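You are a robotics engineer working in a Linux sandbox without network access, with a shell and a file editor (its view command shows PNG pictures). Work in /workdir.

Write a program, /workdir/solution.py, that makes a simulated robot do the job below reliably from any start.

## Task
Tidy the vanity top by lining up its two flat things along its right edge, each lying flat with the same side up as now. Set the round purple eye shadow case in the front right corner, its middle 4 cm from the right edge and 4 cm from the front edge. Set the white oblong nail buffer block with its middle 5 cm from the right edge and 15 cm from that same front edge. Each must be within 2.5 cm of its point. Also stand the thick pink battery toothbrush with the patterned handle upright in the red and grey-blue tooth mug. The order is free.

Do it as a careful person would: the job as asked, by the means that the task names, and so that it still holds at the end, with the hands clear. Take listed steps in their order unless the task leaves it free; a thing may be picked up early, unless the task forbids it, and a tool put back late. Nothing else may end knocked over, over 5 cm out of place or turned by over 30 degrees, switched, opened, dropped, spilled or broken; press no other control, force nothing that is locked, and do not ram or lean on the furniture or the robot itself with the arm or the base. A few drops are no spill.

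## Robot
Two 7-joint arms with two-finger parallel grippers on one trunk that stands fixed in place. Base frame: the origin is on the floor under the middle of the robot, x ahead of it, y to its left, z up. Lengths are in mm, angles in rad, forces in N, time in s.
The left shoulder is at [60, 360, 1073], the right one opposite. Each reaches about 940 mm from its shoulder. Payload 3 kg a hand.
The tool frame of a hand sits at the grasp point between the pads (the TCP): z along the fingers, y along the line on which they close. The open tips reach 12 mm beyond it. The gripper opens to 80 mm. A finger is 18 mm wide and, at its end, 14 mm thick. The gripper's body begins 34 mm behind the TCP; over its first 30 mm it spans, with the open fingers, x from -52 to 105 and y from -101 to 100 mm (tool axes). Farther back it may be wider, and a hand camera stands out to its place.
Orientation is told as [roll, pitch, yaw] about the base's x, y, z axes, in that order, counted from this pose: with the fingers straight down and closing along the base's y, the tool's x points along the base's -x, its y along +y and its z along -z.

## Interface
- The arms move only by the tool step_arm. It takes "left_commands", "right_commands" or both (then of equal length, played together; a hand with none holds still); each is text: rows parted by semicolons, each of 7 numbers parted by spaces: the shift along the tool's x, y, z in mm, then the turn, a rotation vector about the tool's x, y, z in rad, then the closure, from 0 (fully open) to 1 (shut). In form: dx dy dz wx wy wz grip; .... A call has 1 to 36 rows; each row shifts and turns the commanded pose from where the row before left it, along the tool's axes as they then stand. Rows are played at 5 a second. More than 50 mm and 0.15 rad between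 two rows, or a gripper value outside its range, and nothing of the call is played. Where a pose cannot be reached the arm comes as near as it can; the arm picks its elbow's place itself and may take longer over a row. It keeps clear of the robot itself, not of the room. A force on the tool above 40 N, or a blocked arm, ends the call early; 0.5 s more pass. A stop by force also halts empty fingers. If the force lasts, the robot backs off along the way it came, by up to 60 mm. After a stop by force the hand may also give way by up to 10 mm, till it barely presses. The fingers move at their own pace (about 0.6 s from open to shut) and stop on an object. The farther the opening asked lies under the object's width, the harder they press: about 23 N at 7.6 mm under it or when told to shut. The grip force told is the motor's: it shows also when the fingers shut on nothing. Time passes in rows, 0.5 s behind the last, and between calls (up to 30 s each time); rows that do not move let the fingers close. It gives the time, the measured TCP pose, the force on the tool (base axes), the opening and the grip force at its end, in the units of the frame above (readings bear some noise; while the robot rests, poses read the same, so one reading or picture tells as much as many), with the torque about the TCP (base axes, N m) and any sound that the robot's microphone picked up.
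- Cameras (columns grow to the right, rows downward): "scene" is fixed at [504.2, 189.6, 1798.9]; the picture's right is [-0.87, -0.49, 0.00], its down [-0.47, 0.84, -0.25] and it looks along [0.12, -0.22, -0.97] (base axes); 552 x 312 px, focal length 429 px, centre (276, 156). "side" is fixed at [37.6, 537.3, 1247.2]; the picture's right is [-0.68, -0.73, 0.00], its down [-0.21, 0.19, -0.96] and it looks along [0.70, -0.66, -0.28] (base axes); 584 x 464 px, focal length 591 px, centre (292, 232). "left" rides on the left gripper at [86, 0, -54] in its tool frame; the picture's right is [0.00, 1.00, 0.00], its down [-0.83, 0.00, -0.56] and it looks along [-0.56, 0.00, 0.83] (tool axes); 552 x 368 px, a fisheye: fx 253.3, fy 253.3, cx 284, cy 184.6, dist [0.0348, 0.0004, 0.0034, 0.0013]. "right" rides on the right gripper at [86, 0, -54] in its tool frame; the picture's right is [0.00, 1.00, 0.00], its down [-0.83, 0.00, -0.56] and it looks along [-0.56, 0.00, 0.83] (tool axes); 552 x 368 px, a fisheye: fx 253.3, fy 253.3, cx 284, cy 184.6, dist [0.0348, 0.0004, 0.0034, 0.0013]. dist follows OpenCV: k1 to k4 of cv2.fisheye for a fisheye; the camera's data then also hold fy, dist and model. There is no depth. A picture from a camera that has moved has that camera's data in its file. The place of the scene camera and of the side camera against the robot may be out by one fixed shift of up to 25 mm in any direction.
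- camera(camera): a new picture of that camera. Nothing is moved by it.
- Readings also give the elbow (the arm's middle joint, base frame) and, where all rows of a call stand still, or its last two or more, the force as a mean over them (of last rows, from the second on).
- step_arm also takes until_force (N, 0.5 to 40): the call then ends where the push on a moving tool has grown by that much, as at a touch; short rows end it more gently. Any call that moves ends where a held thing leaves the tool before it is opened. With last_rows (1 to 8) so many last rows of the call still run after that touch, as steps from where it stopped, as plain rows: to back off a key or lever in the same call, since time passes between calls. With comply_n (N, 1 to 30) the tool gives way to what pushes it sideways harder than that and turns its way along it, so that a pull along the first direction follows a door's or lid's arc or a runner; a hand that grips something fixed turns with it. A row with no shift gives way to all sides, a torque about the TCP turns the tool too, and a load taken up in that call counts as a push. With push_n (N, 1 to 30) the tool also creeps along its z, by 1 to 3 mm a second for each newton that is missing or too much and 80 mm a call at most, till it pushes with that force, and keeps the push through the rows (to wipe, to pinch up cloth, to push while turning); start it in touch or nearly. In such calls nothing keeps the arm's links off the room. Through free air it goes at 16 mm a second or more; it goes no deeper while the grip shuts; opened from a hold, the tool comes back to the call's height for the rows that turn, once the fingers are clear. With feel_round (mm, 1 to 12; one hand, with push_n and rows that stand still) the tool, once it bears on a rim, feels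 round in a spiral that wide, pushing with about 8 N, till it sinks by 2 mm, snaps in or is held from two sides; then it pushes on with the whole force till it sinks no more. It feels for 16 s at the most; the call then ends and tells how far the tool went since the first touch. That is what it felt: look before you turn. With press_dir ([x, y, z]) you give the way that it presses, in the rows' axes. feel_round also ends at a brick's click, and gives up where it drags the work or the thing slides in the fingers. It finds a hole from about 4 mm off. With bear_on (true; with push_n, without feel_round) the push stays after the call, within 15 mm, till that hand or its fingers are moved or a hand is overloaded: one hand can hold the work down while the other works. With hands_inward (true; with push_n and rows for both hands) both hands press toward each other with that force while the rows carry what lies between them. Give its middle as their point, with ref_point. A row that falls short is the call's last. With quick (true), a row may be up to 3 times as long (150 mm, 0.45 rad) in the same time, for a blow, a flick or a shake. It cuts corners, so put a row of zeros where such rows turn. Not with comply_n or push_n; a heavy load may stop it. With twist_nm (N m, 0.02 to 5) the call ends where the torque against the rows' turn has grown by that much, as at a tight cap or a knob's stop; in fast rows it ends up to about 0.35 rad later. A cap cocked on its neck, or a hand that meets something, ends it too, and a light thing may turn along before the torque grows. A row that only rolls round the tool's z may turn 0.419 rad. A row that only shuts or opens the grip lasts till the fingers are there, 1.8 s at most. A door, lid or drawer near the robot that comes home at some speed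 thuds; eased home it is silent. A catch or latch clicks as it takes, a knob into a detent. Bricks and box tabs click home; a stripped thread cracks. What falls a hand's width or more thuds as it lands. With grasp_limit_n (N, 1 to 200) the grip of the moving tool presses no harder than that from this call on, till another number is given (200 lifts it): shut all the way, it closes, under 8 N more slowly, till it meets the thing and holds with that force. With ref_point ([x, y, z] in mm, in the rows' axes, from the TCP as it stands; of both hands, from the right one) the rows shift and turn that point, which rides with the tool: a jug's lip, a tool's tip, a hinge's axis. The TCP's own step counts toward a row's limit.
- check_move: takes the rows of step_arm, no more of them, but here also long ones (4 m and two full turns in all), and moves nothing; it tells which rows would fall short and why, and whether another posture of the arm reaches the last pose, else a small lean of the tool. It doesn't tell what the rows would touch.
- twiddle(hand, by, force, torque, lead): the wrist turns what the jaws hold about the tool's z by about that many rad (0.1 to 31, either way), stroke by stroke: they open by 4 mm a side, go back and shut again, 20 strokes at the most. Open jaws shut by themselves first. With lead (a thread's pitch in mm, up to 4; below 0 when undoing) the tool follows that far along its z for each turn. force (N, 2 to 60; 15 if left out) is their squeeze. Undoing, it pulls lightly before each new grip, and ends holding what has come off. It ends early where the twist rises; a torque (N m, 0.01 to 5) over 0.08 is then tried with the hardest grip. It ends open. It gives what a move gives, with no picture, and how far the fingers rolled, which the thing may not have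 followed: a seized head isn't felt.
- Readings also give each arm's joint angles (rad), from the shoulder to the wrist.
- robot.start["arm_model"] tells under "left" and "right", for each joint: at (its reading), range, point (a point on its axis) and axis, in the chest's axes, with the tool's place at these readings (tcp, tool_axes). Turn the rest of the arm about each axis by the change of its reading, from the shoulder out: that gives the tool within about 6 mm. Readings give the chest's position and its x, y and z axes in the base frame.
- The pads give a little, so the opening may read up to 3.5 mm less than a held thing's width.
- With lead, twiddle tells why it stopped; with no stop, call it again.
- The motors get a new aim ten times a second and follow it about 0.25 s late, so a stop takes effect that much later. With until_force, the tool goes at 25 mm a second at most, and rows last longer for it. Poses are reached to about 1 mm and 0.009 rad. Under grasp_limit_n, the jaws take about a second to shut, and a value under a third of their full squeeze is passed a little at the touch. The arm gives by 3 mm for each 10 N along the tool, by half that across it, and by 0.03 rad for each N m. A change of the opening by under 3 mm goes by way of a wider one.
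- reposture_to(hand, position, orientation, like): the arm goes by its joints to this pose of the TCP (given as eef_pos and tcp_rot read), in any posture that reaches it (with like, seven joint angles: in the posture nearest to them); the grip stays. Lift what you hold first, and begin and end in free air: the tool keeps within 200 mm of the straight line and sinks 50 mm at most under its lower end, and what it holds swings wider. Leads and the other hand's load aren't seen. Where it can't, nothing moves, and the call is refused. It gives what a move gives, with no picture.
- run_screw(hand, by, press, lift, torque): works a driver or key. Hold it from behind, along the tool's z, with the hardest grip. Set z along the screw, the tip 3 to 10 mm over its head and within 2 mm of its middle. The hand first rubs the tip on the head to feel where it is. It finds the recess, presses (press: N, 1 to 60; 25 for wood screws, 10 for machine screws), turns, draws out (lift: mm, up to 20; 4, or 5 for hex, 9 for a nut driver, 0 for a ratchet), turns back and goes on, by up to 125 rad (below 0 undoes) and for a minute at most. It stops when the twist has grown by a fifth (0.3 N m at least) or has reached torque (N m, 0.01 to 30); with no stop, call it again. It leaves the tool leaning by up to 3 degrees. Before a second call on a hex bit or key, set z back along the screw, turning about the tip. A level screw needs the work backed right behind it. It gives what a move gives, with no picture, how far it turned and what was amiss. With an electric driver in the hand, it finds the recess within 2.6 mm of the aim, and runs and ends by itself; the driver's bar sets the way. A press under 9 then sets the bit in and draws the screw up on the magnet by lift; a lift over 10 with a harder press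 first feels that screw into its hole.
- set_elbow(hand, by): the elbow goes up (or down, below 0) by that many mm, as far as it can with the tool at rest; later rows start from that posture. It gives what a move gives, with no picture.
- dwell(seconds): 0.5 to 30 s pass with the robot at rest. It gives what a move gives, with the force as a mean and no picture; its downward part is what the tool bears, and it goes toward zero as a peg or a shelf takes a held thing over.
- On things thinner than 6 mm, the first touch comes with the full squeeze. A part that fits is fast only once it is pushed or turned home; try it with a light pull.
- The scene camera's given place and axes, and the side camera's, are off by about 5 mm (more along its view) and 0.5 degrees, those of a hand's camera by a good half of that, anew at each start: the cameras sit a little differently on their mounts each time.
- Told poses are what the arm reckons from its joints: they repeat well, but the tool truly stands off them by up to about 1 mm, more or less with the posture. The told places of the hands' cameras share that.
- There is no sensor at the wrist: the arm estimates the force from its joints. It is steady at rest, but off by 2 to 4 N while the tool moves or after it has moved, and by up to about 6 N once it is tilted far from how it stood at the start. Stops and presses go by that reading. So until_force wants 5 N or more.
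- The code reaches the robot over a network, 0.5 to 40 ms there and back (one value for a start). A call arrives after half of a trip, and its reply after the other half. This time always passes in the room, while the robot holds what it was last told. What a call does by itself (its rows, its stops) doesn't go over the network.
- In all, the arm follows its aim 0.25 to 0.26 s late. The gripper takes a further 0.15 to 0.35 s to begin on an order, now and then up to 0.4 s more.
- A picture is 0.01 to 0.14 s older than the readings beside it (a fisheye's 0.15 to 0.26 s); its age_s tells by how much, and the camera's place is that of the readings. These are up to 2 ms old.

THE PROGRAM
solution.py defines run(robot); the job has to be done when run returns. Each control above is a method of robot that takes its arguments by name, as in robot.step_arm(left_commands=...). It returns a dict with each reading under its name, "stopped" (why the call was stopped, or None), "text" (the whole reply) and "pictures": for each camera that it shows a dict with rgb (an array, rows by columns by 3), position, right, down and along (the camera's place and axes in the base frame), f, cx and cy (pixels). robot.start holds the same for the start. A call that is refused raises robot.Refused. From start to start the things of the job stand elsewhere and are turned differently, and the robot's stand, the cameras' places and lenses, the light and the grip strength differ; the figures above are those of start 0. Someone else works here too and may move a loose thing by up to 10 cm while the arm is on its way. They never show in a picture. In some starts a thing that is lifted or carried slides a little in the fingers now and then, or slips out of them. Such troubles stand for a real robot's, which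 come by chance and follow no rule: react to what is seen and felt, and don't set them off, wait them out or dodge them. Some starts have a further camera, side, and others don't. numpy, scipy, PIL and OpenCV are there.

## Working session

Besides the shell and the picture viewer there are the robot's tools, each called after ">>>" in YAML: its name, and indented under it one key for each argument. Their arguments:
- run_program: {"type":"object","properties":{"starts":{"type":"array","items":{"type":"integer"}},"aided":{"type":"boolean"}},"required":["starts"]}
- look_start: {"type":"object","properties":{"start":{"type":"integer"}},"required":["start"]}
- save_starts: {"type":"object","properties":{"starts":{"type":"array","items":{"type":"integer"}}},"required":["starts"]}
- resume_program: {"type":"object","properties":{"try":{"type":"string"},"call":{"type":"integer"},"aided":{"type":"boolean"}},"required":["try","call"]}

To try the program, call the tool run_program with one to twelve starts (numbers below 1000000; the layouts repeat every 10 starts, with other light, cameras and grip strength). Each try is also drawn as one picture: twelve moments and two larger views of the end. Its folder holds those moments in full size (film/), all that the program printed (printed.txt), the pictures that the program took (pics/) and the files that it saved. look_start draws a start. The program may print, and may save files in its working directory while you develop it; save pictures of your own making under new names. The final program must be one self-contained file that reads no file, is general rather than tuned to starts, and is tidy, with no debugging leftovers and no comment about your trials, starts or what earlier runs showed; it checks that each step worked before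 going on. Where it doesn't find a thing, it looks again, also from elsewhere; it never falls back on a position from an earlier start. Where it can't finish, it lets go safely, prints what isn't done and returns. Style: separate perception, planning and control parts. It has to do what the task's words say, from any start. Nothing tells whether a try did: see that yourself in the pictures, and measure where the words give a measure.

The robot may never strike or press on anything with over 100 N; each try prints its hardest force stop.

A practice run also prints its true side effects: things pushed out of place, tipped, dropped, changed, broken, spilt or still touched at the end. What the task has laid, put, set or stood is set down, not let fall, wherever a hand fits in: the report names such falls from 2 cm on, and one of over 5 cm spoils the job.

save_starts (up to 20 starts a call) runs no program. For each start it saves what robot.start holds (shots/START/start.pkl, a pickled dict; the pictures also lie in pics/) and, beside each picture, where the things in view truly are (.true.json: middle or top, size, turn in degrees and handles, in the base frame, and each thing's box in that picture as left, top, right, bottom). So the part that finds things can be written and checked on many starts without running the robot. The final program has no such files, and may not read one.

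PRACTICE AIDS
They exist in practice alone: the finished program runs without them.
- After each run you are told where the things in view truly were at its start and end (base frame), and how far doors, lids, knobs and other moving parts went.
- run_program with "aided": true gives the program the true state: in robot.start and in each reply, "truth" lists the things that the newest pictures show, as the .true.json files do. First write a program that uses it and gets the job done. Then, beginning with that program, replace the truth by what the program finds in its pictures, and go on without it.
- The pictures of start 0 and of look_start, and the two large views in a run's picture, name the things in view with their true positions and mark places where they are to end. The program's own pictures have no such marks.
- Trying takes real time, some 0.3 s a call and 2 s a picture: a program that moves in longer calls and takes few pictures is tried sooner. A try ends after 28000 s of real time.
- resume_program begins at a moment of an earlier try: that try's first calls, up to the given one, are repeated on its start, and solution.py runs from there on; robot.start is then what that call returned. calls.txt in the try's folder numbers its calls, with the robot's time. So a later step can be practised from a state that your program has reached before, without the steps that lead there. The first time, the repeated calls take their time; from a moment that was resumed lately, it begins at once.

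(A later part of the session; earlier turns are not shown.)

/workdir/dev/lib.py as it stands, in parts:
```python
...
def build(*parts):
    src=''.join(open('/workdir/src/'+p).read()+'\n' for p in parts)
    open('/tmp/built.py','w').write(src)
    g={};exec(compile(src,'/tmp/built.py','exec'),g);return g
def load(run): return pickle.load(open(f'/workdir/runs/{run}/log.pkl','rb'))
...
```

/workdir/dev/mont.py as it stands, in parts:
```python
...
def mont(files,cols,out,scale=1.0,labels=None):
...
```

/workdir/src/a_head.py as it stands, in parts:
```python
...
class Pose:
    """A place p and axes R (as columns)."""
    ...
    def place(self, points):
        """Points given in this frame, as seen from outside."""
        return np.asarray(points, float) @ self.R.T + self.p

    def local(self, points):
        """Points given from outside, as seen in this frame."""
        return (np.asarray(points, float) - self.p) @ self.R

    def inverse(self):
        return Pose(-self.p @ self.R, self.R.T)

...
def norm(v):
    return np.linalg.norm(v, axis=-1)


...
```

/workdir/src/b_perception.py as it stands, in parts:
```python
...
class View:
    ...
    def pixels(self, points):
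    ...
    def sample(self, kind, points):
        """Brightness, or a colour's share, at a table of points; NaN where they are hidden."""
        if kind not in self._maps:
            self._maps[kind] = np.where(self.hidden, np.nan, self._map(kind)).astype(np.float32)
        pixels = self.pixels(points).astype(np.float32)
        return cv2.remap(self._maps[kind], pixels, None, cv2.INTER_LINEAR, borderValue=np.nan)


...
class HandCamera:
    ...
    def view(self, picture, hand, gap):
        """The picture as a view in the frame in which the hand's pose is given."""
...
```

```bash
cd /workdir; ls runs | tail -20; for s in 10 12 16 17; do echo == $s; cat runs/012_start$s/printed.txt | head -120; done; ls runs/012_start10 runs/012_start10/film
```

```text
004_start0
005_start0
006_start0
007_start0
007_start5
007_start7
008_start1
008_start2
008_start3
008_start4
008_start6
008_start8
008_start9
010_start5
010_start7
011_start7
012_start10
012_start12
012_start16
012_start17
== 10
vanity 0.9356878008161272 1.0 0.9356878008161272 [0.5364733867292799, 0.46730731167049633, 0.2999824986653239, 0.28083529623396913]
frame [ 524.7 -111.7  830. ] 0.53
  find buffer [ 52.1 188.1] [0.96 0.75]
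  find case [114.1 146.6] [0.7 1. ]
  find mug [315.8 186.6] [0.66 0.82]
  find brush [333.6 265.4] [0.87 0.65]
  find green brush [336.4 235.4] [0.82 0.76]
  in mug 1.7481493e-06
  follow buffer [ 0.3 -2.4] [0.4 1. ]
Looking again: the buffer is not where it was
frame [ 525.  -111.5  830. ] 0.67
  find buffer [ 52.1 187.4] [0.93 0.75]
  find case [114.1 146.2] [0.71 1.  ]
  find mug [318.8 185.6] [0.7  0.82]
  find brush [332.9 264.4] [0.88 0.64]
  find green brush [336.5 234.2] [0.82 0.76]
  in mug 0.0
  follow buffer [ 0.4 -2. ] [0.39 1.  ]
Looking again: the buffer is not where it was
frame [ 525.  -110.9  830. ] 0.64
  find buffer [ 52.3 186.9] [0.9  0.75]
  find case [114.1 146. ] [0.73 1.  ]
  find mug [315.8 185.4] [0.67 0.83]
  find brush [334.2 264.1] [0.87 0.65]
  find green brush [336.5 234. ] [0.82 0.77]
  in mug 0.0
  follow buffer [-0.  -0.5] [0.46 1.  ]
  follow buffer [-2.7  0.6] [0.82 1.  ]
  follow case [2.2 0. ] [0.74 1.  ]
  follow case [-0.8  0.3] [0.76 1.  ]
  find mug [315.5 184.8] [0.71 1.  ]
  find brush [332.8 263.6] [0.88 1.  ]
  find green brush [334.9 233.5] [0.83 1.  ]
  in mug 0.0
  follow brush [3.8 0.3] [0.87 1.  ]
  follow mug [ 4.4 -2.5] [0.76 0.82]
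  follow brush [3.8 0. ] [0.84 1.  ]
  follow mug [ 3.8 -5.5] [0.55 0.77]
  held [48.4  0.1 40. ] [0.89 0.85]
  held [51.9  0.2 42.4] [0.87 0.88]
  follow mug [ 1.4 -1.6] [0.89 0.29]
Looking again: the mug is not where it was
frame [ 524.8 -111.4  830. ] 0.6
  find buffer [147.6  50.9] [0.57 0.98]
  find case [38.9 40.4] [0.75 0.94]
  find mug [318.8 186. ] [0.7  0.83]
  find brush [334.5 264.5] [0.87 0.65]
  find green brush [336.8 234.6] [0.82 0.77]
  in mug 4.7243194e-07
  find mug [317.2 185.6] [0.72 1.  ]
  find brush [334.6 264.5] [0.88 1.  ]
  find green brush [336.1 234.4] [0.87 1.  ]
  in mug 0.0
  follow brush [1.4 0.8] [0.88 1.  ]
  follow mug [ 0.5 -0.5] [0.79 0.79]
  follow brush [ 3.3 -0.3] [0.84 1.  ]
  follow mug [ 4.1 -6.6] [0.58 0.77]
  held [48.8  0.4 40. ] [0.87 0.85]
  held [48.7  0.1 39.6] [0.85 0.85]
  follow mug [ 0.8 -1.9] [0.89 0.29]
Looking again: the mug is not where it was
frame [ 524.7 -111.4  830. ] 0.64
  find buffer [103.1  24.7] [0.56 0.99]
  find case [38.9 40.8] [0.75 0.94]
  find mug [315.8 186. ] [0.67 0.83]
  find brush [335.1 263.2] [0.86 0.65]
  find green brush [336.  234.5] [0.82 0.77]
  in mug 0.0
  follow buffer [ 2.3 -3. ] [0.36 1.  ]
Looking again: the buffer is not where it was
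frame [ 524.8 -111.2  830. ] 0.71
  find buffer [147.5  50.8] [0.58 0.98]
  find case [39.  40.6] [0.7  0.94]
  find mug [315.8 185.5] [0.66 0.82]
  find brush [334.2 262.8] [0.88 0.65]
  find green brush [336.8 234.4] [0.82 0.76]
  in mug 4.906526e-17
  find mug [317.5 184.6] [0.74 1.  ]
  find brush [335.5 262.2] [0.88 1.  ]
  find green brush [336.5 233.5] [0.88 1.  ]
  in mug 0.0
  follow brush [1.6 0.5] [0.87 1.  ]
  follow mug [ 1.2 -0.9] [0.79 0.79]
  follow brush [2.  0.3] [0.79 1.  ]
  follow mug [ 4.2 -6.4] [0.6  0.77]
  held [48.5  0.2 39. ] [0.88 0.85]
  held [48.2  0.1 39.9] [0.84 0.85]
  follow mug [ 0.  -0.5] [0.88 0.29]
Looking again: the mug is not where it was
frame [ 525.7 -112.   830. ] 0.81
  find buffer [147.2  51. ] [0.61 0.98]
  find case [38.5 41.1] [0.7  0.94]
  find mug [318.8 185.5] [0.55 0.82]
  find brush [334.6 261.8] [0.87 0.67]
  find green brush [229.2 166.1] [0.34 0.91]
  in mug 1.3248494e-12
  find mug [316.2 185.2] [0.64 1.  ]
  find brush [333.1 261.9] [0.89 1.  ]
  find green brush [230.  166.5] [0.34 1.  ]
  in mug 0.0
  follow brush [2.  0.2] [0.88 1.  ]
  follow mug [ 3.1 -2. ] [0.75 0.82]
  follow brush [ 2.7 -0.3] [0.88 1.  ]
  follow mug [ 4.5 -3.6] [0.47 0.77]
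  held [49.1 -0.2 39.9] [0.89 0.85]
  held [48.8  0.1 40.8] [0.83 0.85]
  follow mug [ 1.6 -2.5] [0.85 0.29]
Looking again: the mug is not where it was
frame [ 524.2 -111.3  830. ] 0.6
  find buffer [149.5  51. ] [0.61 0.97]
  find case [39.2 41.1] [0.71 0.94]
  find mug [319.5 186. ] [0.54 0.82]
  find brush [332.1 261.5] [0.87 0.67]
  find green brush [229.8 166.1] [0.35 0.91]
  in mug 2.172835e-09
Not done: brush
== 12
vanity 0.9307086820636845 0.9892857142857143 0.9257093154723409 [0.5863675371373456, 0.5060873225659405, 0.2999868974205981, 0.2853153577731058]
frame [ 475.1 -110.9  830. ] 0.56
  find buffer [ 62.7 181.8] [0.96 0.78]
  find case [146.5 188.4] [0.71 0.96]
  find mug [318.8 185.5] [0.69 0.8 ]
  find brush [335.4 264.8] [0.87 0.63]
  find green brush [339.4 234.5] [0.83 0.72]
  in mug 0.0
  follow buffer [-1.6  0.2] [0.38 1.  ]
Looking again: the buffer is not where it was
frame [ 474.9 -111.1  830. ] 0.45
  find buffer [ 62.4 182.1] [0.95 0.78]
  find case [146.4 188.6] [0.71 0.97]
  find mug [315.8 186. ] [0.61 0.8 ]
  find brush [334.8 265.5] [0.88 0.63]
  find green brush [338.9 235.4] [0.83 0.71]
  in mug 5.0005125e-14
  follow buffer [0.2 0.1] [0.52 1.  ]
  follow buffer [-3.  -0.5] [0.8 1. ]
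  follow case [-0.3 -0.6] [0.75 1.  ]
  follow case [-1.4  0.3] [0.82 1.  ]
  find mug [317.2 184.8] [0.64 1.  ]
  find brush [333.8 265. ] [0.88 1.  ]
  find green brush [335.9 234.9] [0.81 1.  ]
  in mug 0.0020160188
  follow brush [3.4 0.3] [0.86 1.  ]
  follow mug [ 2.5 -0.8] [0.68 0.83]
  follow brush [2.3 0.2] [0.84 1.  ]
  follow mug [ 2.5 -3.6] [0.48 0.79]
  held [47.8  0.2 39.5] [0.89 0.85]
  held [47.8  0.2 39.1] [0.85 0.85]
  follow mug [ 0.3 -0.5] [0.89 0.29]
Looking again: the mug is not where it was
frame [ 475.  -111.6  830. ] 0.81
  find buffer [147.3  49. ] [0.62 0.95]
  find case [39.4 40.4] [0.73 0.96]
  find mug [315.8 185. ] [0.66 0.8 ]
  find brush [334.8 264. ] [0.87 0.63]
  find green brush [337.6 234. ] [0.84 0.72]
  in mug 0.0031594734
  find mug [317.2 184.8] [0.66 1.  ]
  find brush [333.9 264.4] [0.89 1.  ]
  find green brush [335.5 234.4] [0.85 1.  ]
  in mug 0.002788607
  follow brush [3.4 0.5] [0.87 1.  ]
  follow mug [0.9 0. ] [0.78 0.82]
  follow brush [ 4.2 -0.2] [0.87 1.  ]
  follow mug [ 4.4 -5.6] [0.49 0.8 ]
  held [48.7 -0.1 39.7] [0.9  0.85]
  held [47.7  0.2 41.7] [0.85 0.85]
  follow mug [ 1.1 -1.2] [0.89 0.29]
Looking again: the mug is not where it was
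frame [ 475.  -110.9  830. ] 0.77
  find buffer [147.6  48.7] [0.61 0.95]
  find case [39.6 39.9] [0.74 0.95]
  find mug [315.8 185.2] [0.52 0.8 ]
  find brush [336.8 263.4] [0.84 0.6 ]
  find green brush [209.8 183.8] [0.89 0.84]
  in mug 1.3982999e-06
  find mug [330.6 170.4] [0.37 1.  ]
  find brush [336.  262.8] [0.88 1.  ]
  find green brush [207.4 183.8] [0.75 1.  ]
  in mug 0.00086610694
  follow brush [3.1 1.1] [0.85 1.  ]
  follow mug [-7.2  8.8] [0.65 0.83]
Looking again: the brush or the mug is not where it was
frame [ 474.8 -111.9  830. ] 0.63
  find buffer [148.  50.] [0.66 0.96]
  find case [39.6 40.8] [0.73 0.95]
  find mug [318.  186.9] [0.58 0.8 ]
  find brush [336.  264.9] [0.84 0.63]
  find green brush [209.8 184.9] [0.88 0.84]
  in mug 1.0860401e-15
  find mug [331.8 172.1] [0.34 1.  ]
  find brush [336.5 265.1] [0.89 1.  ]
  find green brush [208.2 185.5] [0.79 1.  ]
Looking again: the brush or the mug is not where it was
frame [ 474.5 -111.6  830. ] 0.63
  find buffer [148.   49.4] [0.68 0.96]
  find case [40.2 40.2] [0.73 0.95]
  find mug [318.8 186.8] [0.58 0.8 ]
  find brush [337.2 264.9] [0.85 0.62]
  find green brush [210.6 184.9] [0.89 0.84]
  in mug 0.0
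  find mug [331.4 171.8] [0.37 1.  ]
  find brush [336.6 264.6] [0.88 1.  ]
  find green brush [207.9 185.2] [0.76 1.  ]
  in mug 0.0017953906
  follow brush [3.8 0.5] [0.85 1.  ]
  follow mug [-7.3  9.4] [0.66 0.83]
Looking again: the brush or the mug is not where it was
frame [ 474. -111.  830.] 0.52
  find buffer [148.6  50. ] [0.68 0.96]
  find case [40.2 40. ] [0.73 0.95]
  find mug [318.8 186.6] [0.58 0.8 ]
  find brush [336.8 264.6] [0.84 0.62]
  find green brush [209.8 184.8] [0.87 0.84]
  in mug 0.0
  find mug [331.2 174.2] [0.33 1.  ]
  find brush [337.6 265.4] [0.89 1.  ]
  find green brush [209.4 185.8] [0.83 1.  ]
Looking again: the brush or the mug is not where it was
frame [ 473.9 -111.5  830. ] 0.52
  find buffer [148.7  49.6] [0.7  0.95]
  find case [40.9 40.4] [0.73 0.96]
  find mug [318.8 187.4] [0.58 0.8 ]
  find brush [338.2 265.5] [0.84 0.61]
  find green brush [210.4 185.5] [0.89 0.84]
  in mug 0.0032966828
Not done: brush
== 16
vanity 0.9695554293118991 0.9285714285714286 0.9342869892752576 [0.5638645132654496, 0.3987400928080829, 0.2230984041998207, 0.16964254500964326]
frame [ 427.2 -113.9  830. ] 0.9
  find buffer [ 34.  107.8] [0.55 0.81]
  find case [126.1 206.2] [0.75 0.95]
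  find mug [319.9 188. ] [0.67 0.85]
  find brush [333.6 266.9] [0.85 0.69]
  find green brush [338.2 236.9] [0.79 0.81]
  in mug 0.0
  follow buffer [ 1.4 -0.2] [0.23 1.  ]
Looking again: the buffer is not where it was
frame [ 426.6 -113.6  830. ] 0.76
  find buffer [ 34.7 106.6] [0.47 0.82]
  find case [126.4 206.8] [0.75 0.96]
  find mug [318.8 188.9] [0.67 0.86]
  find brush [333.1 267.5] [0.84 0.71]
  find green brush [338.8 237.8] [0.8  0.81]
  in mug 0.0
  follow buffer [-0.   0.3] [0.23 1.  ]
Looking again: the buffer is not where it was
frame [ 426.9 -114.1  830. ] 0.9
  find buffer [289.4 126. ] [0.46 1.  ]
  find case [126.8 206.8] [0.75 0.97]
  find mug [320.2 188.4] [0.66 0.85]
  find brush [335.4 267. ] [0.84 0.71]
  find green brush [339.5 237.1] [0.79 0.81]
  in mug 0.0
  follow case [-0.5  1.2] [0.5 1. ]
  follow case [ 2.5 -0.6] [0.77 1.  ]
  find mug [320.2 184.8] [0.61 1.  ]
  find brush [334.6 266.4] [0.86 1.  ]
  find green brush [336.6 236.4] [0.74 1.  ]
  in mug 0.00012269599
  follow brush [3.4 0.2] [0.85 1.  ]
  follow mug [0.3 0.3] [0.68 0.82]
  follow brush [3.8 0.2] [0.84 1.  ]
  follow mug [ 1.4 -3.1] [0.44 0.77]
  held [48.6  0.1 39.2] [0.88 0.85]
  held [48.2  0.1 40.1] [0.84 0.85]
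  follow mug [ 2.7 -1.1] [0.87 0.29]
Looking again: the mug is not where it was
frame [ 424.9 -113.2  830. ] 0.58
  find buffer [ 6.6 92.8] [0.65 0.75]
  find case [45.  37.4] [0.78 0.97]
  find mug [320.  189.2] [0.68 0.85]
  find brush [333.  267.4] [0.84 0.7 ]
  find green brush [336.  238.6] [0.79 0.81]
  in mug 0.0
  follow buffer [-0.3 -1.1] [0.52 1.  ]
  follow buffer [ 0.6 -0.3] [0.83 1.  ]
  find mug [320.2 186.2] [0.62 1.  ]
  find brush [335.1 266.9] [0.87 1.  ]
  find green brush [335.  237.6] [0.8 1. ]
  in mug 0.0
  follow brush [2.2 0.2] [0.88 1.  ]
  follow mug [ 1.4 -0.6] [0.73 0.85]
  follow brush [ 2.  -0.5] [0.87 1.  ]
  follow mug [ 3.6 -8.4] [0.42 0.81]
Looking again: the brush or the mug is not where it was
frame [ 426.9 -113.1  830. ] 0.73
  find buffer [151.   49.2] [0.63 0.97]
  find case [43.8 37. ] [0.75 0.97]
  find mug [321.4 188.1] [0.66 0.84]
  find brush [334.6 266.4] [0.82 0.68]
  find green brush [338.9 237.5] [0.78 0.8 ]
  in mug 0.0
  find mug [336.1 192.2] [0.33 1.  ]
  find brush [336.1 265.8] [0.85 1.  ]
  find green brush [336.  236.4] [0.72 1.  ]
Looking again: the brush or the mug is not where it was
frame [ 426.5 -114.9  830. ] 0.69
  find buffer [152.1  50.3] [0.65 0.97]
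  find case [44.5 37.9] [0.75 0.97]
  find mug [321.8 189.8] [0.68 0.85]
  find brush [337.2 268.9] [0.84 0.7 ]
  find green brush [339.4 239.4] [0.8  0.81]
  in mug 0.0
  find mug [326.2 190.5] [0.38 1.  ]
  find brush [337.2 267.4] [0.87 1.  ]
  find green brush [336.8 237.9] [0.75 1.  ]
  in mug 0.0
  follow brush [1.6 0.5] [0.83 1.  ]
  follow mug [-0.9 -8.6] [0.57 0.82]
  follow brush [ 2.5 -0.2] [0.85 1.  ]
  follow mug [ 2.2 -7.2] [0.42 0.77]
Looking again: the brush's neck was missed
frame [ 426.8 -114.6  830. ] 0.58
  find buffer [151.7  50.9] [0.66 0.97]
  find case [44.1 38.4] [0.76 0.97]
  find mug [321. 190.] [0.68 0.85]
  find brush [336.2 268.1] [0.83 0.68]
  find green brush [338.2 239.8] [0.79 0.81]
  in mug 0.0
  find mug [321.5 186.5] [0.6 1. ]
  find brush [336.1 267.6] [0.87 1.  ]
  find green brush [336.2 238.6] [0.78 1.  ]
  in mug 8.145112e-37
  follow brush [ 0.3 -0.3] [0.88 1.  ]
  follow mug [ 0.8 -1.7] [0.67 0.85]
  follow brush [-0.3  1.1] [0.87 1.  ]
  follow mug [ 0.6 -6.6] [0.45 0.82]
Looking again: the brush's neck was missed
Skipping a look: the left hand has no free way
Skipping a look: the left hand stopped short (None)
Skipping a look: the left hand has no free way
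Skipping a look: the left hand has no free way
Skipping a look: the left hand has no free way
Skipping a look: the left hand has no free way
Skipping a look: the left hand has no free way
Skipping a look: the left hand has no free way
Not done: brush
== 17
vanity 0.9439348410104067 0.9357142857142857 0.9130901258661936 [0.39990806579589844, 0.3351855414254325, 0.298611622876152, 0.27698974609375]
frame [450.4 363.2 830. ] 45.56
  find buffer [260.7 222.8] [0.53 0.85]
  find case [197.  208.4] [0.79 0.87]
  find mug [315.8 186.4] [0.61 0.81]
  find brush [334.9 264.9] [0.87 0.65]
  find green brush [338.6 235.1] [0.83 0.73]
  in mug 5.416856e-09
  find mug [317.2 185.8] [0.7 1. ]
  find brush [334.1 265.1] [0.89 1.  ]
  find green brush [335.9 234.9] [0.83 1.  ]
  in mug 1.6471712e-06
  follow brush [0.5 0. ] [0.86 1.  ]
  follow mug [-0.5 -0.6] [0.81 0.8 ]
  follow brush [3.1 0.3] [0.79 1.  ]
  follow mug [ 2.3 -3.4] [0.63 0.77]
  held [52.1  0.4 42.2] [0.89 0.88]
  held [52.   0.4 41.9] [0.81 0.88]
  follow mug [ 1.7 -1.7] [0.89 0.29]
Looking again: the mug is not where it was
frame [450.2 362.7 830. ] 45.45
  find buffer [ 37.  140.3] [0.66 0.76]
  find case [197.5 209. ] [0.81 0.88]
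  find mug [315.8 187. ] [0.62 0.82]
  find brush [335.5 264.8] [0.86 0.68]
  find green brush [338.8 236. ] [0.82 0.74]
  in mug 0.0
  follow buffer [1.3 1.4] [0.46 1.  ]
  follow buffer [-1.1  0.3] [0.82 1.  ]
  follow case [-0.5 -0.8] [0.6 1. ]
  follow case [1.6 1.6] [0.82 1.  ]
  find mug [315.6 186.4] [0.69 1.  ]
  find brush [333.8 264.6] [0.88 1.  ]
  find green brush [334.4 235.4] [0.78 1.  ]
  in mug 0.00024558787
  follow brush [1.9 0. ] [0.86 1.  ]
  follow mug [ 0.6 -0.9] [0.8 0.8]
  follow brush [ 1.9 -0.2] [0.87 1.  ]
  follow mug [ 2.2 -3.6] [0.7  0.77]
  held [48.9  0.2 39.4] [0.9  0.85]
  held [47.6  0.4 41.2] [0.85 0.85]
  follow mug [ 2.  -1.4] [0.9  0.29]
Looking again: the mug is not where it was
frame [449.8 362.2 830. ] 45.45
  find buffer [150.   49.2] [0.66 0.95]
  find case [42.2 40.8] [0.8  0.95]
  find mug [315.8 186.6] [0.64 0.82]
  find brush [336.1 263.5] [0.86 0.69]
  find green brush [338.  235.2] [0.82 0.76]
  in mug 0.0
  find mug [317.4 186.5] [0.71 1.  ]
  find brush [336.5 263.2] [0.88 1.  ]
  find green brush [335.9 235.1] [0.81 1.  ]
  in mug 0.00017953839
Looking again: there is no free grip on the brush
frame [450.4 362.5 830. ] 45.63
  find buffer [149.7  49.1] [0.66 0.96]
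  find case [41.6 41.1] [0.81 0.95]
  find mug [315.8 186. ] [0.64 0.82]
  find brush [336.9 262.5] [0.84 0.68]
  find green brush [338.1 234.5] [0.82 0.75]
  in mug 0.0
  find mug [320.2 183. ] [0.63 1.  ]
  find brush [337.  262.2] [0.89 1.  ]
  find green brush [336.2 234. ] [0.83 1.  ]
  in mug 0.00019356328
Looking again: there is no free grip on the brush
frame [449.9 362.5 830. ] 45.48
  find buffer [149.7  49.1] [0.64 0.96]
  find case [42.  41.1] [0.8  0.95]
  find mug [315.8 186.5] [0.64 0.82]
  find brush [336.1 262.9] [0.84 0.67]
  find green brush [338.4 235. ] [0.83 0.74]
  in mug 0.0
  find mug [317.2 185.6] [0.72 1.  ]
  find brush [336.9 262.5] [0.89 1.  ]
  find green brush [335.9 234.4] [0.84 1.  ]
  in mug 5.111156e-09
Looking again: there is no free grip on the brush
frame [450.6 362.5 830. ] 45.52
  find buffer [149.5  49.3] [0.64 0.96]
  find case [41.4 41.5] [0.8  0.95]
  find mug [315.8 186.8] [0.63 0.82]
  find brush [336. 263.] [0.85 0.68]
  find green brush [337.5 235.2] [0.82 0.75]
  in mug 3.276709e-35
  find mug [316.8 186.1] [0.7 1. ]
  find brush [336.2 263. ] [0.88 1.  ]
  find green brush [335.6 234.8] [0.8 1. ]
  in mug 0.00040754266
Looking again: there is no free grip on the brush
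frame [450.9 362.7 830. ] 45.59
  find buffer [150.5  49.2] [0.62 0.95]
  find case [41.5 41.1] [0.79 0.95]
  find mug [315.8 186.9] [0.63 0.82]
  find brush [336.2 263.2] [0.86 0.68]
  find green brush [338.2 235.1] [0.82 0.75]
  in mug 0.0
  find mug [317.2 185.5] [0.7 1. ]
  find brush [336.1 262.5] [0.88 1.  ]
  find green brush [335.4 234.2] [0.82 1.  ]
  in mug 6.308515e-05
Looking again: there is no free grip on the brush
frame [450.5 363.  830. ] 45.48
  find buffer [149.4  49. ] [0.63 0.96]
  find case [41.4 41.1] [0.8  0.95]
  find mug [315.8 186.6] [0.65 0.82]
  find brush [335.2 263.5] [0.85 0.68]
  find green brush [338.  235.2] [0.83 0.74]
  in mug 1.0997144e-21
Not done: brush
runs/012_start10:
calls.pkl
calls.txt
film
film.png
pics
printed.txt
solution.py

runs/012_start10/film:
00_0s.png
01_16s.png
02_46s.png
03_66s.png
04_84s.png
05_109s.png
06_130s.png
07_167s.png
08_196s.png
09_230s.png
10_290s.png
11_332s.png
```

```bash
cd /workdir; cat > dev/calls.py <<'E'
import sys,pickle,numpy as np
sys.path.insert(0,'/workdir/dev')
from lib import build
from scipy.spatial.transform import Rotation
np.set_printoptions(legacy="1.25",precision=1,suppress=True,linewidth=170)
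def calls(run): return pickle.load(open(f'/workdir/runs/{run}/calls.pkl','rb'))
NAMES={'nail buffer':'buffer','eye shadow case':'case','tooth mug':'mug','battery toothbrush':'brush','kid brush green':'green brush'}
def true_frame(g,L):
    for c in L:
        for t in c[2].get('truth') or []:
            if t['name']=='vanity right top':
                return t
E
python - <<'E'
import sys; sys.path.insert(0,'/workdir/dev')
from calls import *
L=calls('012_start12')
print(len(L))
for t in L[0][2]['truth']: print(t)
for i,c in enumerate(L[:30]): print(i,c[0],c[3],list(c[2].get('pictures') or {}), len(c[2].get('truth') or []))
E
cat dev/tab.py; cat dev/mont.py
```

```text
220
{'name': 'nail buffer', 'centre': [537.0, 71.0, 838.0], 'size': [85.0, 26.0, 16.0], 'yaw': -90.0, 'tilt': 0, 'foot_top_z': [830.0, 846.0]}
{'name': 'vanity right top', 'top': [600.0, 0.0, 830.0], 'size': [200.0, 220.0], 'yaw': -90.0}
{'name': 'eye shadow case', 'centre': [619.0, 79.0, 835.0], 'size': [52.0, 52.0, 10.0], 'yaw': -70.0, 'tilt': 0, 'foot_top_z': [830.0, 840.0]}
{'name': 'battery toothbrush', 'centre': [806.0, 157.0, 919.0], 'size': [28.0, 28.0, 178.0], 'yaw': -90.0, 'tilt': 0, 'foot_top_z': [830.0, 1008.0]}
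{'name': 'tooth mug', 'centre': [789.0, 78.0, 893.0], 'size': [66.0, 63.0, 125.0], 'yaw': -90.0, 'tilt': 0, 'foot_top_z': [830.0, 955.0]}
{'name': 'lotion bottle pump', 'centre': [667.0, -326.0, 993.0], 'handles': [[674.0, -328.0, 999.0]], 'moves': 'slides', 'axis': [0.0, 0.0, -1.0], 'now': -0.0, 'shut_open': [0.0, 13.0]}
{'name': 'mouth rinse bottle flip lid', 'centre': [754.0, -41.0, 1000.0], 'handles': [[738.0, -42.0, 1000.0]], 'moves': 'turns', 'axis': [-0.01, 1.0, 0.0], 'pivot': [771.0, -41.0, 996.0], 'now': -0.0, 'shut_open': [0.0, 150.0]}
{'name': 'toothbrush', 'centre': [710.0, -41.0, 938.0], 'size': [200.0, 10.0, 17.0], 'yaw': -141.0, 'tilt': 80, 'foot_top_z': [838.0, 1038.0]}
{'name': 'toothbrush', 'centre': [702.0, -24.0, 938.0], 'size': [200.0, 10.0, 17.0], 'yaw': -165.0, 'tilt': 79, 'foot_top_z': [838.0, 1038.0]}
{'name': 'toothbrush', 'centre': [723.0, -53.0, 938.0], 'size': [200.0, 10.0, 17.0], 'yaw': -122.0, 'tilt': 79, 'foot_top_z': [838.0, 1038.0]}
{'name': 'lotion bottle pump', 'centre': [766.0, -318.0, 1033.0], 'handles': [[772.0, -322.0, 1039.0]], 'moves': 'slides', 'axis': [0.0, 0.0, -1.0], 'now': -0.0, 'shut_open': [0.0, 13.0]}
{'name': 'toothbrush', 'centre': [701.0, -8.0, 938.0], 'size': [200.0, 10.0, 17.0], 'yaw': 175.0, 'tilt': 79, 'foot_top_z': [838.0, 1038.0]}
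{'name': 'toothbrush', 'centre': [706.0, 9.0, 938.0], 'size': [200.0, 10.0, 17.0], 'yaw': 153.0, 'tilt': 79, 'foot_top_z': [838.0, 1038.0]}
{'name': 'toothbrush', 'centre': [788.0, -38.0, 938.0], 'size': [200.0, 10.0, 17.0], 'yaw': -33.0, 'tilt': 79, 'foot_top_z': [838.0, 1038.0]}
{'name': 'mouth rinse bottle', 'centre': [754.0, -41.0, 917.0], 'size': [38.0, 38.0, 158.0], 'yaw': -90.0, 'tilt': 0, 'foot_top_z': [838.0, 996.0]}
{'name': 'washbasin tap lever', 'centre': [777.0, 398.0, 937.0], 'handles': [[712.0, 398.0, 960.0]], 'moves': 'turns', 'axis': [0.0, 1.0, 0.0], 'pivot': [804.0, 398.0, 922.0], 'now': -0.0, 'shut_open': [0.0, 28.0]}
0 start  ['scene', 'right', 'left', 'side'] 16
1 step_arm run>run>find_vanity>try_move>_play [] 16
2 camera run>run>find_vanity>look ['left'] 16
3 step_arm run>run>find_vanity>try_move>_play [] 6
4 camera run>run>find_vanity>look ['right'] 6
5 camera run>run>find_vanity ['scene'] 6
6 check_move run>run>work>survey>make_way_for>travel>reaches [] 6
7 step_arm run>run>work>survey>make_way_for>travel>move>try_move>_play [] 8
8 check_move run>run>work>survey>views_from>travel>reaches [] 8
9 step_arm run>run>work>survey>views_from>travel>move>try_move>_play [] 16
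10 camera run>run>work>survey>views_from>look ['left'] 16
11 check_move run>run>work>survey>views_from>travel>reaches [] 16
12 step_arm run>run>work>survey>views_from>travel>move>try_move>_play [] 16
13 camera run>run>work>survey>views_from>look ['left'] 16
14 check_move run>run>work>survey>views_from>travel>reaches [] 16
15 step_arm run>run>work>survey>views_from>travel>move>try_move>_play [] 16
16 camera run>run>work>survey>views_from>look ['left'] 16
17 check_move run>run>work>survey>views_from>travel>reaches [] 16
18 step_arm run>run>work>survey>views_from>travel>move>try_move>_play [] 16
19 camera run>run>work>survey>views_from>look ['left'] 16
20 check_move run>run>work>line_up_flats><genexpr>>move_flat>make_way_for>travel>reaches [] 16
21 step_arm run>run>work>line_up_flats><genexpr>>move_flat>make_way_for>travel>move>try_move>_play [] 10
22 check_move run>run>work>line_up_flats><genexpr>>move_flat>transfer_for>reaches [] 10
23 check_move run>run>work>line_up_flats><genexpr>>move_flat>carry_flat>travel>reaches [] 10
24 step_arm run>run>work>line_up_flats><genexpr>>move_flat>carry_flat>travel>move>try_move>_play [] 16
25 camera run>run>work>line_up_flats><genexpr>>move_flat>carry_flat>look ['right'] 16
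26 check_move run>run>work>survey>make_way_for>travel>reaches [] 16
27 step_arm run>run>work>survey>make_way_for>travel>move>try_move>_play [] 16
28 check_move run>run>work>survey>views_from>travel>reaches [] 16
29 step_arm run>run>work>survey>views_from>travel>move>try_move>_play [] 16
import json,pickle,sys,glob,os
def truth(i):
    T={}
    for f in sorted(glob.glob(f'shots/{i}/pics/*.true.json')):
        for t in json.load(open(f))['things']:
            T.setdefault(t['name'],t)
    return T
if __name__=='__main__':
  for i in sorted(int(x) for x in os.listdir('shots')):
    T=truth(i); s=pickle.load(open(f'shots/{i}/start.pkl','rb'))
    print(i, 'top',T['vanity right top']['top'],T['vanity right top']['size'],T['vanity right top']['yaw'],list(s['pictures']), s['left_eef_pos'],s['right_eef_pos'])
    for n in ['nail buffer','eye shadow case','battery toothbrush','tooth mug']:
        t=T.get(n); print('    ',n,t and (t['centre'],t['size'],t['yaw']))
def frame(i):
    import numpy as np
    v=truth(i)['vanity right top'];a=np.radians(v['yaw']+90); R=np.array([[np.cos(a),-np.sin(a),0],[np.sin(a),np.cos(a),0],[0,0,1]])
    return np.array([*v['top'][:2],0])+R@[-128,-110,0],R
import cv2,numpy as np,sys
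def mont(files,cols,out,scale=1.0,labels=None):
    ims=[cv2.imread(f) if isinstance(f,str) else f for f in files]
    ims=[cv2.resize(i,None,fx=scale,fy=scale,interpolation=cv2.INTER_CUBIC) for i in ims]
    h=max(i.shape[0] for i in ims);w=max(i.shape[1] for i in ims)
    rows=(len(ims)+cols-1)//cols
    M=np.zeros((rows*h,cols*w,3),np.uint8)
    for k,i in enumerate(ims):
        r,c=divmod(k,cols)
        M[r*h:r*h+i.shape[0],c*w:c*w+i.shape[1]]=i
        if labels: cv2.putText(M,str(labels[k]),(c*w+4,r*h+16),0,0.55,(0,0,255),2)
    cv2.imwrite(out,M)
```

```bash
cd /workdir; cat > dev/calls.py <<'E'
import sys,pickle,numpy as np
sys.path.insert(0,'/workdir/dev')
from lib import build
from mont import mont
from scipy.spatial.transform import Rotation
np.set_printoptions(legacy="1.25",precision=1,suppress=True,linewidth=170)
def calls(run): return pickle.load(open(f'/workdir/runs/{run}/calls.pkl','rb'))
NAMES={'nail buffer':'buffer','eye shadow case':'case','tooth mug':'mug','battery toothbrush':'brush'}
def true_frame(g,L):
    for c in L:
        for t in c[2].get('truth') or []:
            if t['name']=='vanity right top':
                a=np.radians(t['yaw']+90);F=g['level_pose'](*t['top'][:2],a,830.)
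                return g['Pose'](F.place([-128,-110,0]),F.R)
def things(F,truth):
    T={}
    for t in truth or []:
        if t['name'] in NAMES or 'green' in t['name'] or 'kid' in t['name']:
            n=NAMES.get(t['name'],t['name']);c=F.local(t['centre'])
            if n=='brush' and np.linalg.norm(c-[336,237,89])<4: n='green brush'
            while n in T: n+='2'
            T[n]=(c,np.radians(t['yaw'])-F.yaw,t.get('tilt'))
    return T
def hand(g,r,side): return g['Pose'](r[side+'_eef_pos'],Rotation.from_euler('xyz',r[side+'_tcp_rot']).as_matrix()@g['FINGERS_DOWN'])
def show(g,L,a=0,b=None,side='left',names=('brush','green brush','brush2','mug')):
    F=true_frame(g,L)
    for i,c in list(enumerate(L))[a:b]:
        r=c[2];s=f"{i} {c[0][:5]} {'>'.join(x for x in c[3].split('>')[3:] if x not in('_play','try_move','<genexpr>','line_up_flats','stand_brush_in_mug'))}"
        if c[0]=='check_move':
            if 'every row' not in r['text']: print(s,r['text'][:200])
            continue
        if side+'_eef_pos' in r and c[0]!='camera':
            h=F.inverse()@hand(g,r,side)
            s+=f" t={r['t']:.0f} {h.p} yaw{np.degrees(g['hand_yaw'](h)):.0f} gap{r[side+'_finger_gap']:.1f} F{np.array(r[side+'_contact_force'])} {r['stopped'] or ''}"
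        T=things(F,r.get('truth'))
        s+=' | '+' '.join(f"{n}{T[n][0].round().astype(int)}{'t%d'%T[n][2] if T[n][2] else ''}" for n in names if n in T)
        print(s)
E
python - <<'E'
import sys; sys.path.insert(0,'/workdir/dev')
from calls import *
g=build('a_head.py','b_perception.py')
L=calls('012_start12')
show(g,L,60,150)
E
```

```text
60 step_ <genexpr>>move_flat>carry_flat>move t=78 [147.9 188.2  36.4] yaw-59 gap72.0 F[ 1.9 -0.6 -1. ]  | brush[334 267  89] mug[317 188  63]
61 step_ <genexpr>>move_flat>carry_flat>feel t=80 [147.8 187.8  12.4] yaw-59 gap72.0 F[ 1.9 -1.   2.8]  | brush[334 267  89] mug[317 188  63]
62 step_ <genexpr>>move_flat>carry_flat>set_gap t=82 [147.7 188.   12.4] yaw-59 gap50.9 F[ 2.3 -0.3  1.9]  | brush[334 267  89] mug[317 188  63]
63 step_ <genexpr>>move_flat>carry_flat t=86 [42.8 38.9 23.9] yaw-59 gap50.9 F[ 0.2 -1.9 -0.2]  | brush[334 267  89] mug[317 188  63]
64 step_ <genexpr>>move_flat>carry_flat>set_down>feel t=87 [42.3 38.5 12.5] yaw-59 gap50.9 F[ 0.8 -1.2  0.5]  | brush[334 267  89] mug[317 188  63]
65 step_ <genexpr>>move_flat>carry_flat>set_down>set_gap t=89 [42.4 38.5 12.5] yaw-59 gap65.8 F[-0.3  0.8  2.2]  | brush[334 267  89] mug[317 188  63]
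66 step_ <genexpr>>move_flat>carry_flat>set_down>move t=91 [42.1 38.7 86.8] yaw-59 gap65.9 F[ 1.2 -0.5 -0.4]  | brush[334 267  89] mug[317 188  63]
67 camer <genexpr>>move_flat>carry_flat>look | brush[334 267  89] mug[317 188  63]
69 step_ views_from>travel>move t=94 [130.9 170.1 229.4] yaw10 gap79.8 F[-1.5 -0.4 -0.3]  | brush[334 267  89] mug[317 188  63]
70 camer views_from>look | brush[334 267  89] mug[317 188  63]
72 step_ views_from>travel>move t=96 [169.9 320.2 199.4] yaw-30 gap79.8 F[1.4 1.4 0.2]  | brush[334 267  89] green brush[336 237  89] mug[317 188  63]
73 camer views_from>look | brush[334 267  89] green brush[336 237  89] mug[317 188  63]
76 step_ grip_neck>travel>move t=99 [253.3 282.7 210.1] yaw-11 gap16.2 F[-0.4 -0.1 -1.2]  | brush[334 267  89] green brush[336 237  89] mug[317 188  63]
77 camer grip_neck>look | brush[334 267  89] green brush[336 237  89] mug[317 188  63]
78 step_ grip_neck>move t=101 [308.4 272.4 170.6] yaw-11 gap16.2 F[ 0.1 -0.2  1.1]  | brush[334 267  89] green brush[336 237  89] mug[317 188  63]
79 camer grip_neck>look | brush[334 267  89] green brush[336 237  89] mug[317 188  63]
80 step_ grip_neck>feel t=104 [334.4 267.3 151.3] yaw-11 gap16.2 F[2.9 0.5 0.5]  | brush[334 267  89] green brush[336 237  89] mug[317 188  63]
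81 step_ grip_neck>set_gap t=106 [334.4 267.3 151.3] yaw-11 gap5.8 F[2.7 0.  0.1]  | brush[334 267  89] green brush[336 237  89] mug[317 188  63]
82 step_ carry_brush>move t=108 [326.2 275.6 165.5] yaw-11 gap5.8 F[ 1.1 -0.6 -2.7]  | brush[326 275 103] green brush[336 237  89] mug[317 188  63]
83 camer carry_brush>check_load>look | brush[326 275 103] green brush[336 237  89] mug[317 188  63]
84 step_ carry_brush>move t=110 [317.2 284.  301.6] yaw-11 gap5.8 F[-0.3  0.8 -0.4]  | brush[317 283 240] green brush[336 237  89] mug[317 188  63]
85 step_ carry_brush>move t=113 [201.9 256.5 300.9] yaw-11 gap5.8 F[ 0.8 -0.9 -1.9]  | brush[202 255 241] green brush[336 237  89] mug[317 188  63]
86 camer carry_brush>check_load>look | brush[202 255 241] green brush[336 237  89] mug[317 188  63]
87 step_ put_back t=118 [334.5 267.8 181.8] yaw-11 gap5.8 F[ 0.4  0.1 -1.8]  | brush[334 267 120] green brush[336 237  89] mug[317 188  63]
88 step_ put_back>feel t=120 [335.2 267.7 151.8] yaw-11 gap5.8 F[-0.2  0.1  1. ]  | brush[335 267  89] green brush[336 237  89] mug[317 188  63]
89 step_ put_back>release_brush>set_gap t=122 [335.1 267.8 150.7] yaw-11 gap27.8 F[ 0.9 -0.6  0.4]  | brush[335 267  89] green brush[336 236  89]t1 mug[317 188  63]
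90 step_ put_back>release_brush>back_off>move t=128 [255.9 284.4 209.6] yaw-11 gap27.8 F[ 1.  -0.5 -0.5]  | brush[335 267  89] green brush[336 237  89] mug[317 188  63]
92 step_ survey>views_from>travel>move t=131 [  1.3 128.9 289.7] yaw1 gap79.8 F[ 0.6 -2.4  0.1]  | brush[335 267  89] mug[317 188  63]
93 camer survey>views_from>look | brush[335 267  89] mug[317 188  63]
95 step_ survey>views_from>travel>move t=133 [ 42.   39.7 169.2] yaw10 gap79.8 F[-0.1 -0.2 -1.3]  | brush[335 267  89] mug[317 188  63]
96 camer survey>views_from>look | brush[335 267  89] mug[317 188  63]
98 step_ survey>views_from>travel>move t=135 [ 61.1 210.2 168.9] yaw-20 gap79.8 F[ 0.4  0.4 -0.1]  | brush[335 267  89] mug[317 188  63]
99 camer survey>views_from>look | brush[335 267  89] mug[317 188  63]
101 step_ survey>views_from>travel>move t=137 [130.5 240.6 240.2] yaw-15 gap79.8 F[ 0.4 -0.2  1.3]  | brush[335 267  89] green brush[336 237  89] mug[317 188  63]
102 camer survey>views_from>look | brush[335 267  89] green brush[336 237  89] mug[317 188  63]
104 step_ views_from>travel>move t=143 [130.5 170.7 229.7] yaw11 gap79.8 F[-1.2 -1.2 -0.9]  | brush[335 267  89] mug[317 188  63]
105 camer views_from>look | brush[335 267  89] mug[317 188  63]
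107 step_ views_from>travel>move t=145 [168.2 320.9 200.1] yaw-29 gap79.8 F[ 0.6  2.  -0.9]  | brush[335 267  89] green brush[336 237  89] mug[317 188  63]
108 camer views_from>look | brush[335 267  89] green brush[336 237  89] mug[317 188  63]
111 step_ grip_neck>travel>move t=148 [251.9 283.5 210.9] yaw-11 gap16.3 F[ 0.9 -2.  -0.9]  | brush[335 267  89] green brush[336 237  89] mug[317 188  63]
112 camer grip_neck>look | brush[335 267  89] green brush[336 237  89] mug[317 188  63]
113 step_ grip_neck>move t=150 [308.3 274.2 171.5] yaw-11 gap16.3 F[ 1.5  1.3 -1. ]  | brush[335 267  89] green brush[336 237  89] mug[317 188  63]
114 camer grip_neck>look | brush[335 267  89] green brush[336 237  89] mug[317 188  63]
115 step_ grip_neck>feel t=153 [333.7 269.3 152.9] yaw-11 gap16.3 F[ 0.2  0.8 -0.1]  | brush[335 267  89] green brush[336 237  89] mug[317 188  63]
116 step_ grip_neck>set_gap t=155 [333.7 269.3 152.9] yaw-11 gap5.9 F[ 0.5  0.3 -1.3]  | brush[335 267  89] green brush[336 237  89] mug[317 188  63]
117 step_ carry_brush>move t=157 [326.7 276.3 165.3] yaw-11 gap5.9 F[ 0.6 -0.5 -0.4]  | brush[328 274 102] green brush[336 237  89] mug[317 188  63]
118 camer carry_brush>check_load>look | brush[328 274 102] green brush[336 237  89] mug[317 188  63]
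119 step_ carry_brush>move t=159 [317.2 284.2 301.9] yaw-11 gap5.9 F[ 0.6 -0.7  1.1]  | brush[318 282 239] green brush[336 237  89] mug[317 188  63]
120 step_ carry_brush>move t=162 [201.8 256.2 301.5] yaw-11 gap5.9 F[ 1.5  1.2 -0.4]  | brush[203 254 240] green brush[336 237  89] mug[317 188  63]
121 camer carry_brush>check_load>look | brush[203 254 240] green brush[336 237  89] mug[317 188  63]
122 step_ put_back t=167 [335.1 268.6 181.8] yaw-11 gap5.9 F[-0.1  0.3  0.2]  | brush[336 267 119] green brush[336 237  89] mug[317 188  63]
123 step_ put_back>feel t=169 [335.3 268.2 152.7] yaw-11 gap5.9 F[ 0.7 -0.3  3.9]  | brush[337 266  89] green brush[336 237  89] mug[317 188  63]
124 step_ put_back>release_brush>set_gap t=171 [335.5 268.1 150.9] yaw-11 gap27.8 F[ 0.5 -1.   0.1]  | brush[337 266  89] green brush[336 235  89]t1 mug[317 188  63]
125 step_ put_back>release_brush>back_off>move t=177 [255.2 283.6 209.9] yaw-11 gap27.8 F[ 1.   1.3 -1.6]  | brush[337 266  89] brush2[261 251 136]t8 mug[317 188  63]
127 step_ survey>views_from>travel>move t=180 [  0.1 130.7 291.3] yaw1 gap80.0 F[ 0.6 -0.8  0.1]  | brush[337 266  89] brush2[209 185  89] mug[317 188  63]
128 camer survey>views_from>look | brush[337 266  89] brush2[209 185  89] mug[317 188  63]
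130 step_ survey>views_from>travel>move t=182 [ 43.   37.4 169.2] yaw11 gap80.0 F[ 1.8 -0.1  1.1]  | brush[337 266  89] brush2[209 185  89] mug[317 188  63]
131 camer survey>views_from>look | brush[337 266  89] brush2[209 185  89] mug[317 188  63]
133 step_ survey>views_from>travel>move t=184 [ 60.  209.9 169.1] yaw-19 gap80.0 F[ 2.3  0.  -0.2]  | brush[337 266  89] brush2[209 185  89] mug[317 188  63]
134 camer survey>views_from>look | brush[337 266  89] brush2[209 185  89] mug[317 188  63]
136 step_ survey>views_from>travel>move t=185 [130.4 240.6 239.5] yaw-14 gap80.0 F[ 1.8  0.4 -1.1]  | brush[337 266  89] brush2[209 185  89] mug[317 188  63]
137 camer survey>views_from>look | brush[337 266  89] brush2[209 185  89] mug[317 188  63]
139 step_ views_from>travel>move t=191 [131.4 171.3 229.9] yaw11 gap80.0 F[1.6 0.  1.6]  | brush[337 266  89] brush2[209 185  89] mug[317 188  63]
140 camer views_from>look | brush[337 266  89] brush2[209 185  89] mug[317 188  63]
142 step_ views_from>travel>move t=194 [169.4 321.4 199.5] yaw-29 gap80.0 F[ 0.8  1.4 -0.9]  | brush[337 266  89] brush2[209 185  89] mug[317 188  63]
143 camer views_from>look | brush[337 266  89] brush2[209 185  89] mug[317 188  63]
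146 step_ grip_neck>travel>move t=196 [255.5 282.3 210.6] yaw-11 gap16.2 F[ 1.   0.5 -1.9]  | brush[337 266  89] brush2[209 185  89] mug[317 188  63]
147 camer grip_neck>look | brush[337 266  89] brush2[209 185  89] mug[317 188  63]
148 step_ grip_neck>back_off>move t=203 [176.1 298.8 268.3] yaw-11 gap16.2 F[ 2.  -0.5  0.3]  | brush[337 266  89] brush2[209 185  89] mug[317 188  63]
```

```bash
cd /workdir; cat >> dev/calls.py <<'E'
def dataset(g,run,keep=None):
    """views in the TRUE vanity frame with calibrated cameras, each with the truth"""
    L=calls(run);F=true_frame(g,L);s=L[0][2]
    st={k:(hand(g,s,k),s[k+'_finger_gap']) for k in('left','right')}
    cams={k:g['HandCamera'](s['pictures'][k],st[k][0]) for k in st}
    for k in st: cams[k].view(s['pictures'][k],*st[k])
    D=[];T={};rnd=0
    for i,(name,kw,r,where) in enumerate(L):
        if name!='camera' and 'left_eef_pos' in r:
            st={k:(hand(g,r,k),r[k+'_finger_gap']) for k in st}
        T=dict(T,**things(F,r.get('truth')))
        if name=='camera' and kw['camera'] in st:
            k=kw['camera'];h=F.inverse()@st[k][0];pic=r['pictures'][k]
            w=where.split('>')
            tag='back' if 'find_vanity' in w else 'survey' if 'survey' in w else 'lookout' if 'views_from' in w else 'flat' if 'carry_flat' in w else 'neck' if 'grip_neck' in w else 'load' if 'check_load' in w else 'other'
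            if keep and tag not in keep and len(cams[k].pad_matches)>=6: continue
            v=cams[k].view(pic,h,st[k][1])
            if not keep or tag in keep: D.append(dict(run=run,i=i,side=k,hand=h,gap=st[k][1],pic=pic,view=v,T=T,tag=tag,F=F))
    return D
def draw(l,edges_poses,scale=2,crop=None,v=None):
    import cv2
    v=v or l['view']
    im=cv2.resize(l['pic']['rgb'][...,::-1].copy(),None,fx=scale,fy=scale,interpolation=cv2.INTER_CUBIC);U=[]
    for edges,pose in edges_poses:
        for e in edges:
            for u in v.pixels(pose.place(e.points)):
                u=(u+.5)*scale-.5;U.append(u)
                cv2.circle(im,tuple(int(round(c)) for c in u),1,(0,255,0),-1)
    if crop:
        c=(np.max(U,0)+np.min(U,0))/2;im=cv2.getRectSubPix(im,crop,tuple(map(float,c)))
    return im
R12=['012_start10','012_start12','012_start16','012_start17']
E
python - <<'E'
import sys; sys.path.insert(0,'/workdir/dev')
from calls import *
g=build('a_head.py','b_perception.py');Pose=g['Pose']
# profile of the vanity edge: offset along outward of the strongest gradient, per point, per view
for run in R12:
    D=dataset(g,run,('survey',))[:4]
    print(run)
    for l in D:
        v=l['view'];out=[]
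        for e in g['vanity_outline']():
            o=np.arange(-12,12,.25)
            P=e.points[:,None]+e.outward[:,None]*o[None,:,None]
            s=v.sample('light',P);d=s[:,:-8]-s[:,8:]
            ok=np.isfinite(d).all(1)
            b=o[4:-4][np.argmax(np.nan_to_num(d),1)]
            b=np.where(ok,b,np.nan)
            out.append(b[::3])
        print(l['hand'].p.round(),'\n  front',out[0],'\n  right',out[1])
print(g['vanity_outline']()[0].points[::3,1])
E
```

```text
012_start10
[ -1. 127. 289.] 
  front [ 2.   3.8 -0.8 -1.2 -3.  -2.2 -2.2 -1.8  0.2  1.   2.5  4.   4.8  5. ] 
  right [-0.2  0.   1.2  0.5  0.5  1.2  1.2  1.5  1.8  2. ]
[ 41.  38. 170.] 
  front [ 0.5 -3.2 -3.5 -3.5 -3.2 -3.8 -3.5 -3.2 -0.5  1.   2.   4.5  5.5  4.8] 
  right [1.8 3.  3.  2.8 2.2 2.5 2.8 3.  3.  2.8]
[ 57. 208. 170.] 
  front [-2.   2.2 -1.  -0.8 -2.   0.5  5.8  9.8  9.5 -0.5  0.8  nan  nan  nan] 
  right [-1.2 -2.  -2.   4.5  4.2 -2.5  nan  nan  nan  nan]
[127. 239. 240.] 
  front [nan nan nan nan nan nan nan nan nan nan nan nan nan nan] 
  right [-0.5 -0.5 -1.5 -1.2  3.5  6.  -2.  -0.2 -2.   9. ]
012_start12
[  2. 128. 290.] 
  front [ 0.8  1.8  0.5 -3.2 -3.2 -3.8 -3.2 -4.5 -2.  -0.5  0.8  2.   4.   3. ] 
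  right [0.5 0.5 1.  1.2 1.8 2.  1.  1.5 1.8 2. ]
[ 43.  38. 170.] 
  front [-0.2 -4.2 -4.  -4.2 -4.2 -4.2 -4.5 -4.5 -1.8 -0.5  1.5  2.8  4.5  4. ] 
  right [1.  1.5 1.5 2.  1.8 2.  1.5 2.  2.  2. ]
[ 60. 209. 170.] 
  front [-2.8  3.  -1.  -0.8 -1.5  0.8  6.2 10.5  9.8 -0.2  1.   nan  nan  nan] 
  right [-1.8 -1.5 -1.   6.8  8.2 -0.8 -0.5  nan  nan  nan]
[130. 240. 240.] 
  front [nan nan nan nan nan nan nan nan nan nan nan nan nan nan] 
  right [-2.  -2.  -2.  -2.   5.5  7.5 -1.5 -0.8 -0.8 10.2]
012_start16
[  6. 126. 290.] 
  front [-2.   1.2 -5.  -4.2 -4.2 -4.8 -5.  -4.2 -1.2  0.   2.   4.5  5.2  5.2] 
  right [1.5 2.8 2.  2.2 2.5 3.  2.  2.5 2.5 1.2]
[ 46.  37. 170.] 
  front [-1.2 -5.  -4.8 -4.8 -4.8 -4.5 -4.5 -3.8 -0.5  1.   3.   5.2  6.   6. ] 
  right [2.  2.8 2.8 2.2 2.  2.  1.8 1.5 1.5 1.5]
[ 64. 207. 170.] 
  front [-5.5 -4.  -4.  -3.8 -4.  -3.5  1.8  5.8  4.5 -1.   0.5  nan  nan  nan] 
  right [-1.   0.  -0.8  4.8  6.5  6.2  0.5  nan  nan  nan]
[134. 238. 240.] 
  front [nan nan nan nan nan nan nan nan nan nan nan nan nan nan] 
  right [nan 2.2 1.8 1.8 9.  9.  9.2 3.  1.5 3. ]
012_start17
[  1. 128. 290.] 
  front [ 0.5  2.2 -2.  -1.8 -2.  -3.2 -3.  -3.5 -1.8 -1.2  0.2  2.2  2.5  2.5] 
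  right [-0.8 -0.2  0.   0.8  0.2  1.   1.   0.5  1.2  1.5]
[ 42.  38. 170.] 
  front [-0.8 -4.8 -4.8 -4.5 -4.8 -4.8 -5.  -5.  -2.5 -0.5  1.   3.   4.2  4.2] 
  right [2.  2.  2.  2.5 2.2 2.  2.2 2.5 2.8 3. ]
[ 61. 209. 170.] 
  front [-2.  -0.8 -1.2 -1.2 -1.5 -0.2  5.   9.   8.2 -0.8  0.   nan  nan  nan] 
  right [-2.8 -2.  -1.2  4.2  5.2 -3.  -0.8  nan  nan  nan]
[130. 240. 240.] 
  front [nan nan nan nan nan nan nan nan nan nan nan nan nan nan] 
  right [-1.2 -1.2 -1.8 -1.   4.5  6.2 -2.  -1.  -1.5  9. ]
[ 10.  34.  58.  82. 106. 130. 154. 178. 202. 226. 250. 274. 298. 322.]
```

```bash
cd /workdir; python - <<'E'
import sys,cv2; sys.path.insert(0,'/workdir/dev')
from calls import *
g=build('a_head.py','b_perception.py');Pose=g['Pose']
D=dataset(g,'012_start12',('survey',))[:4]
mont([draw(l,[(g['vanity_outline'](),Pose([0,0,0]))],1.8) for l in D],2,'pics/v1.png')
E
```

```text
(no output)
```

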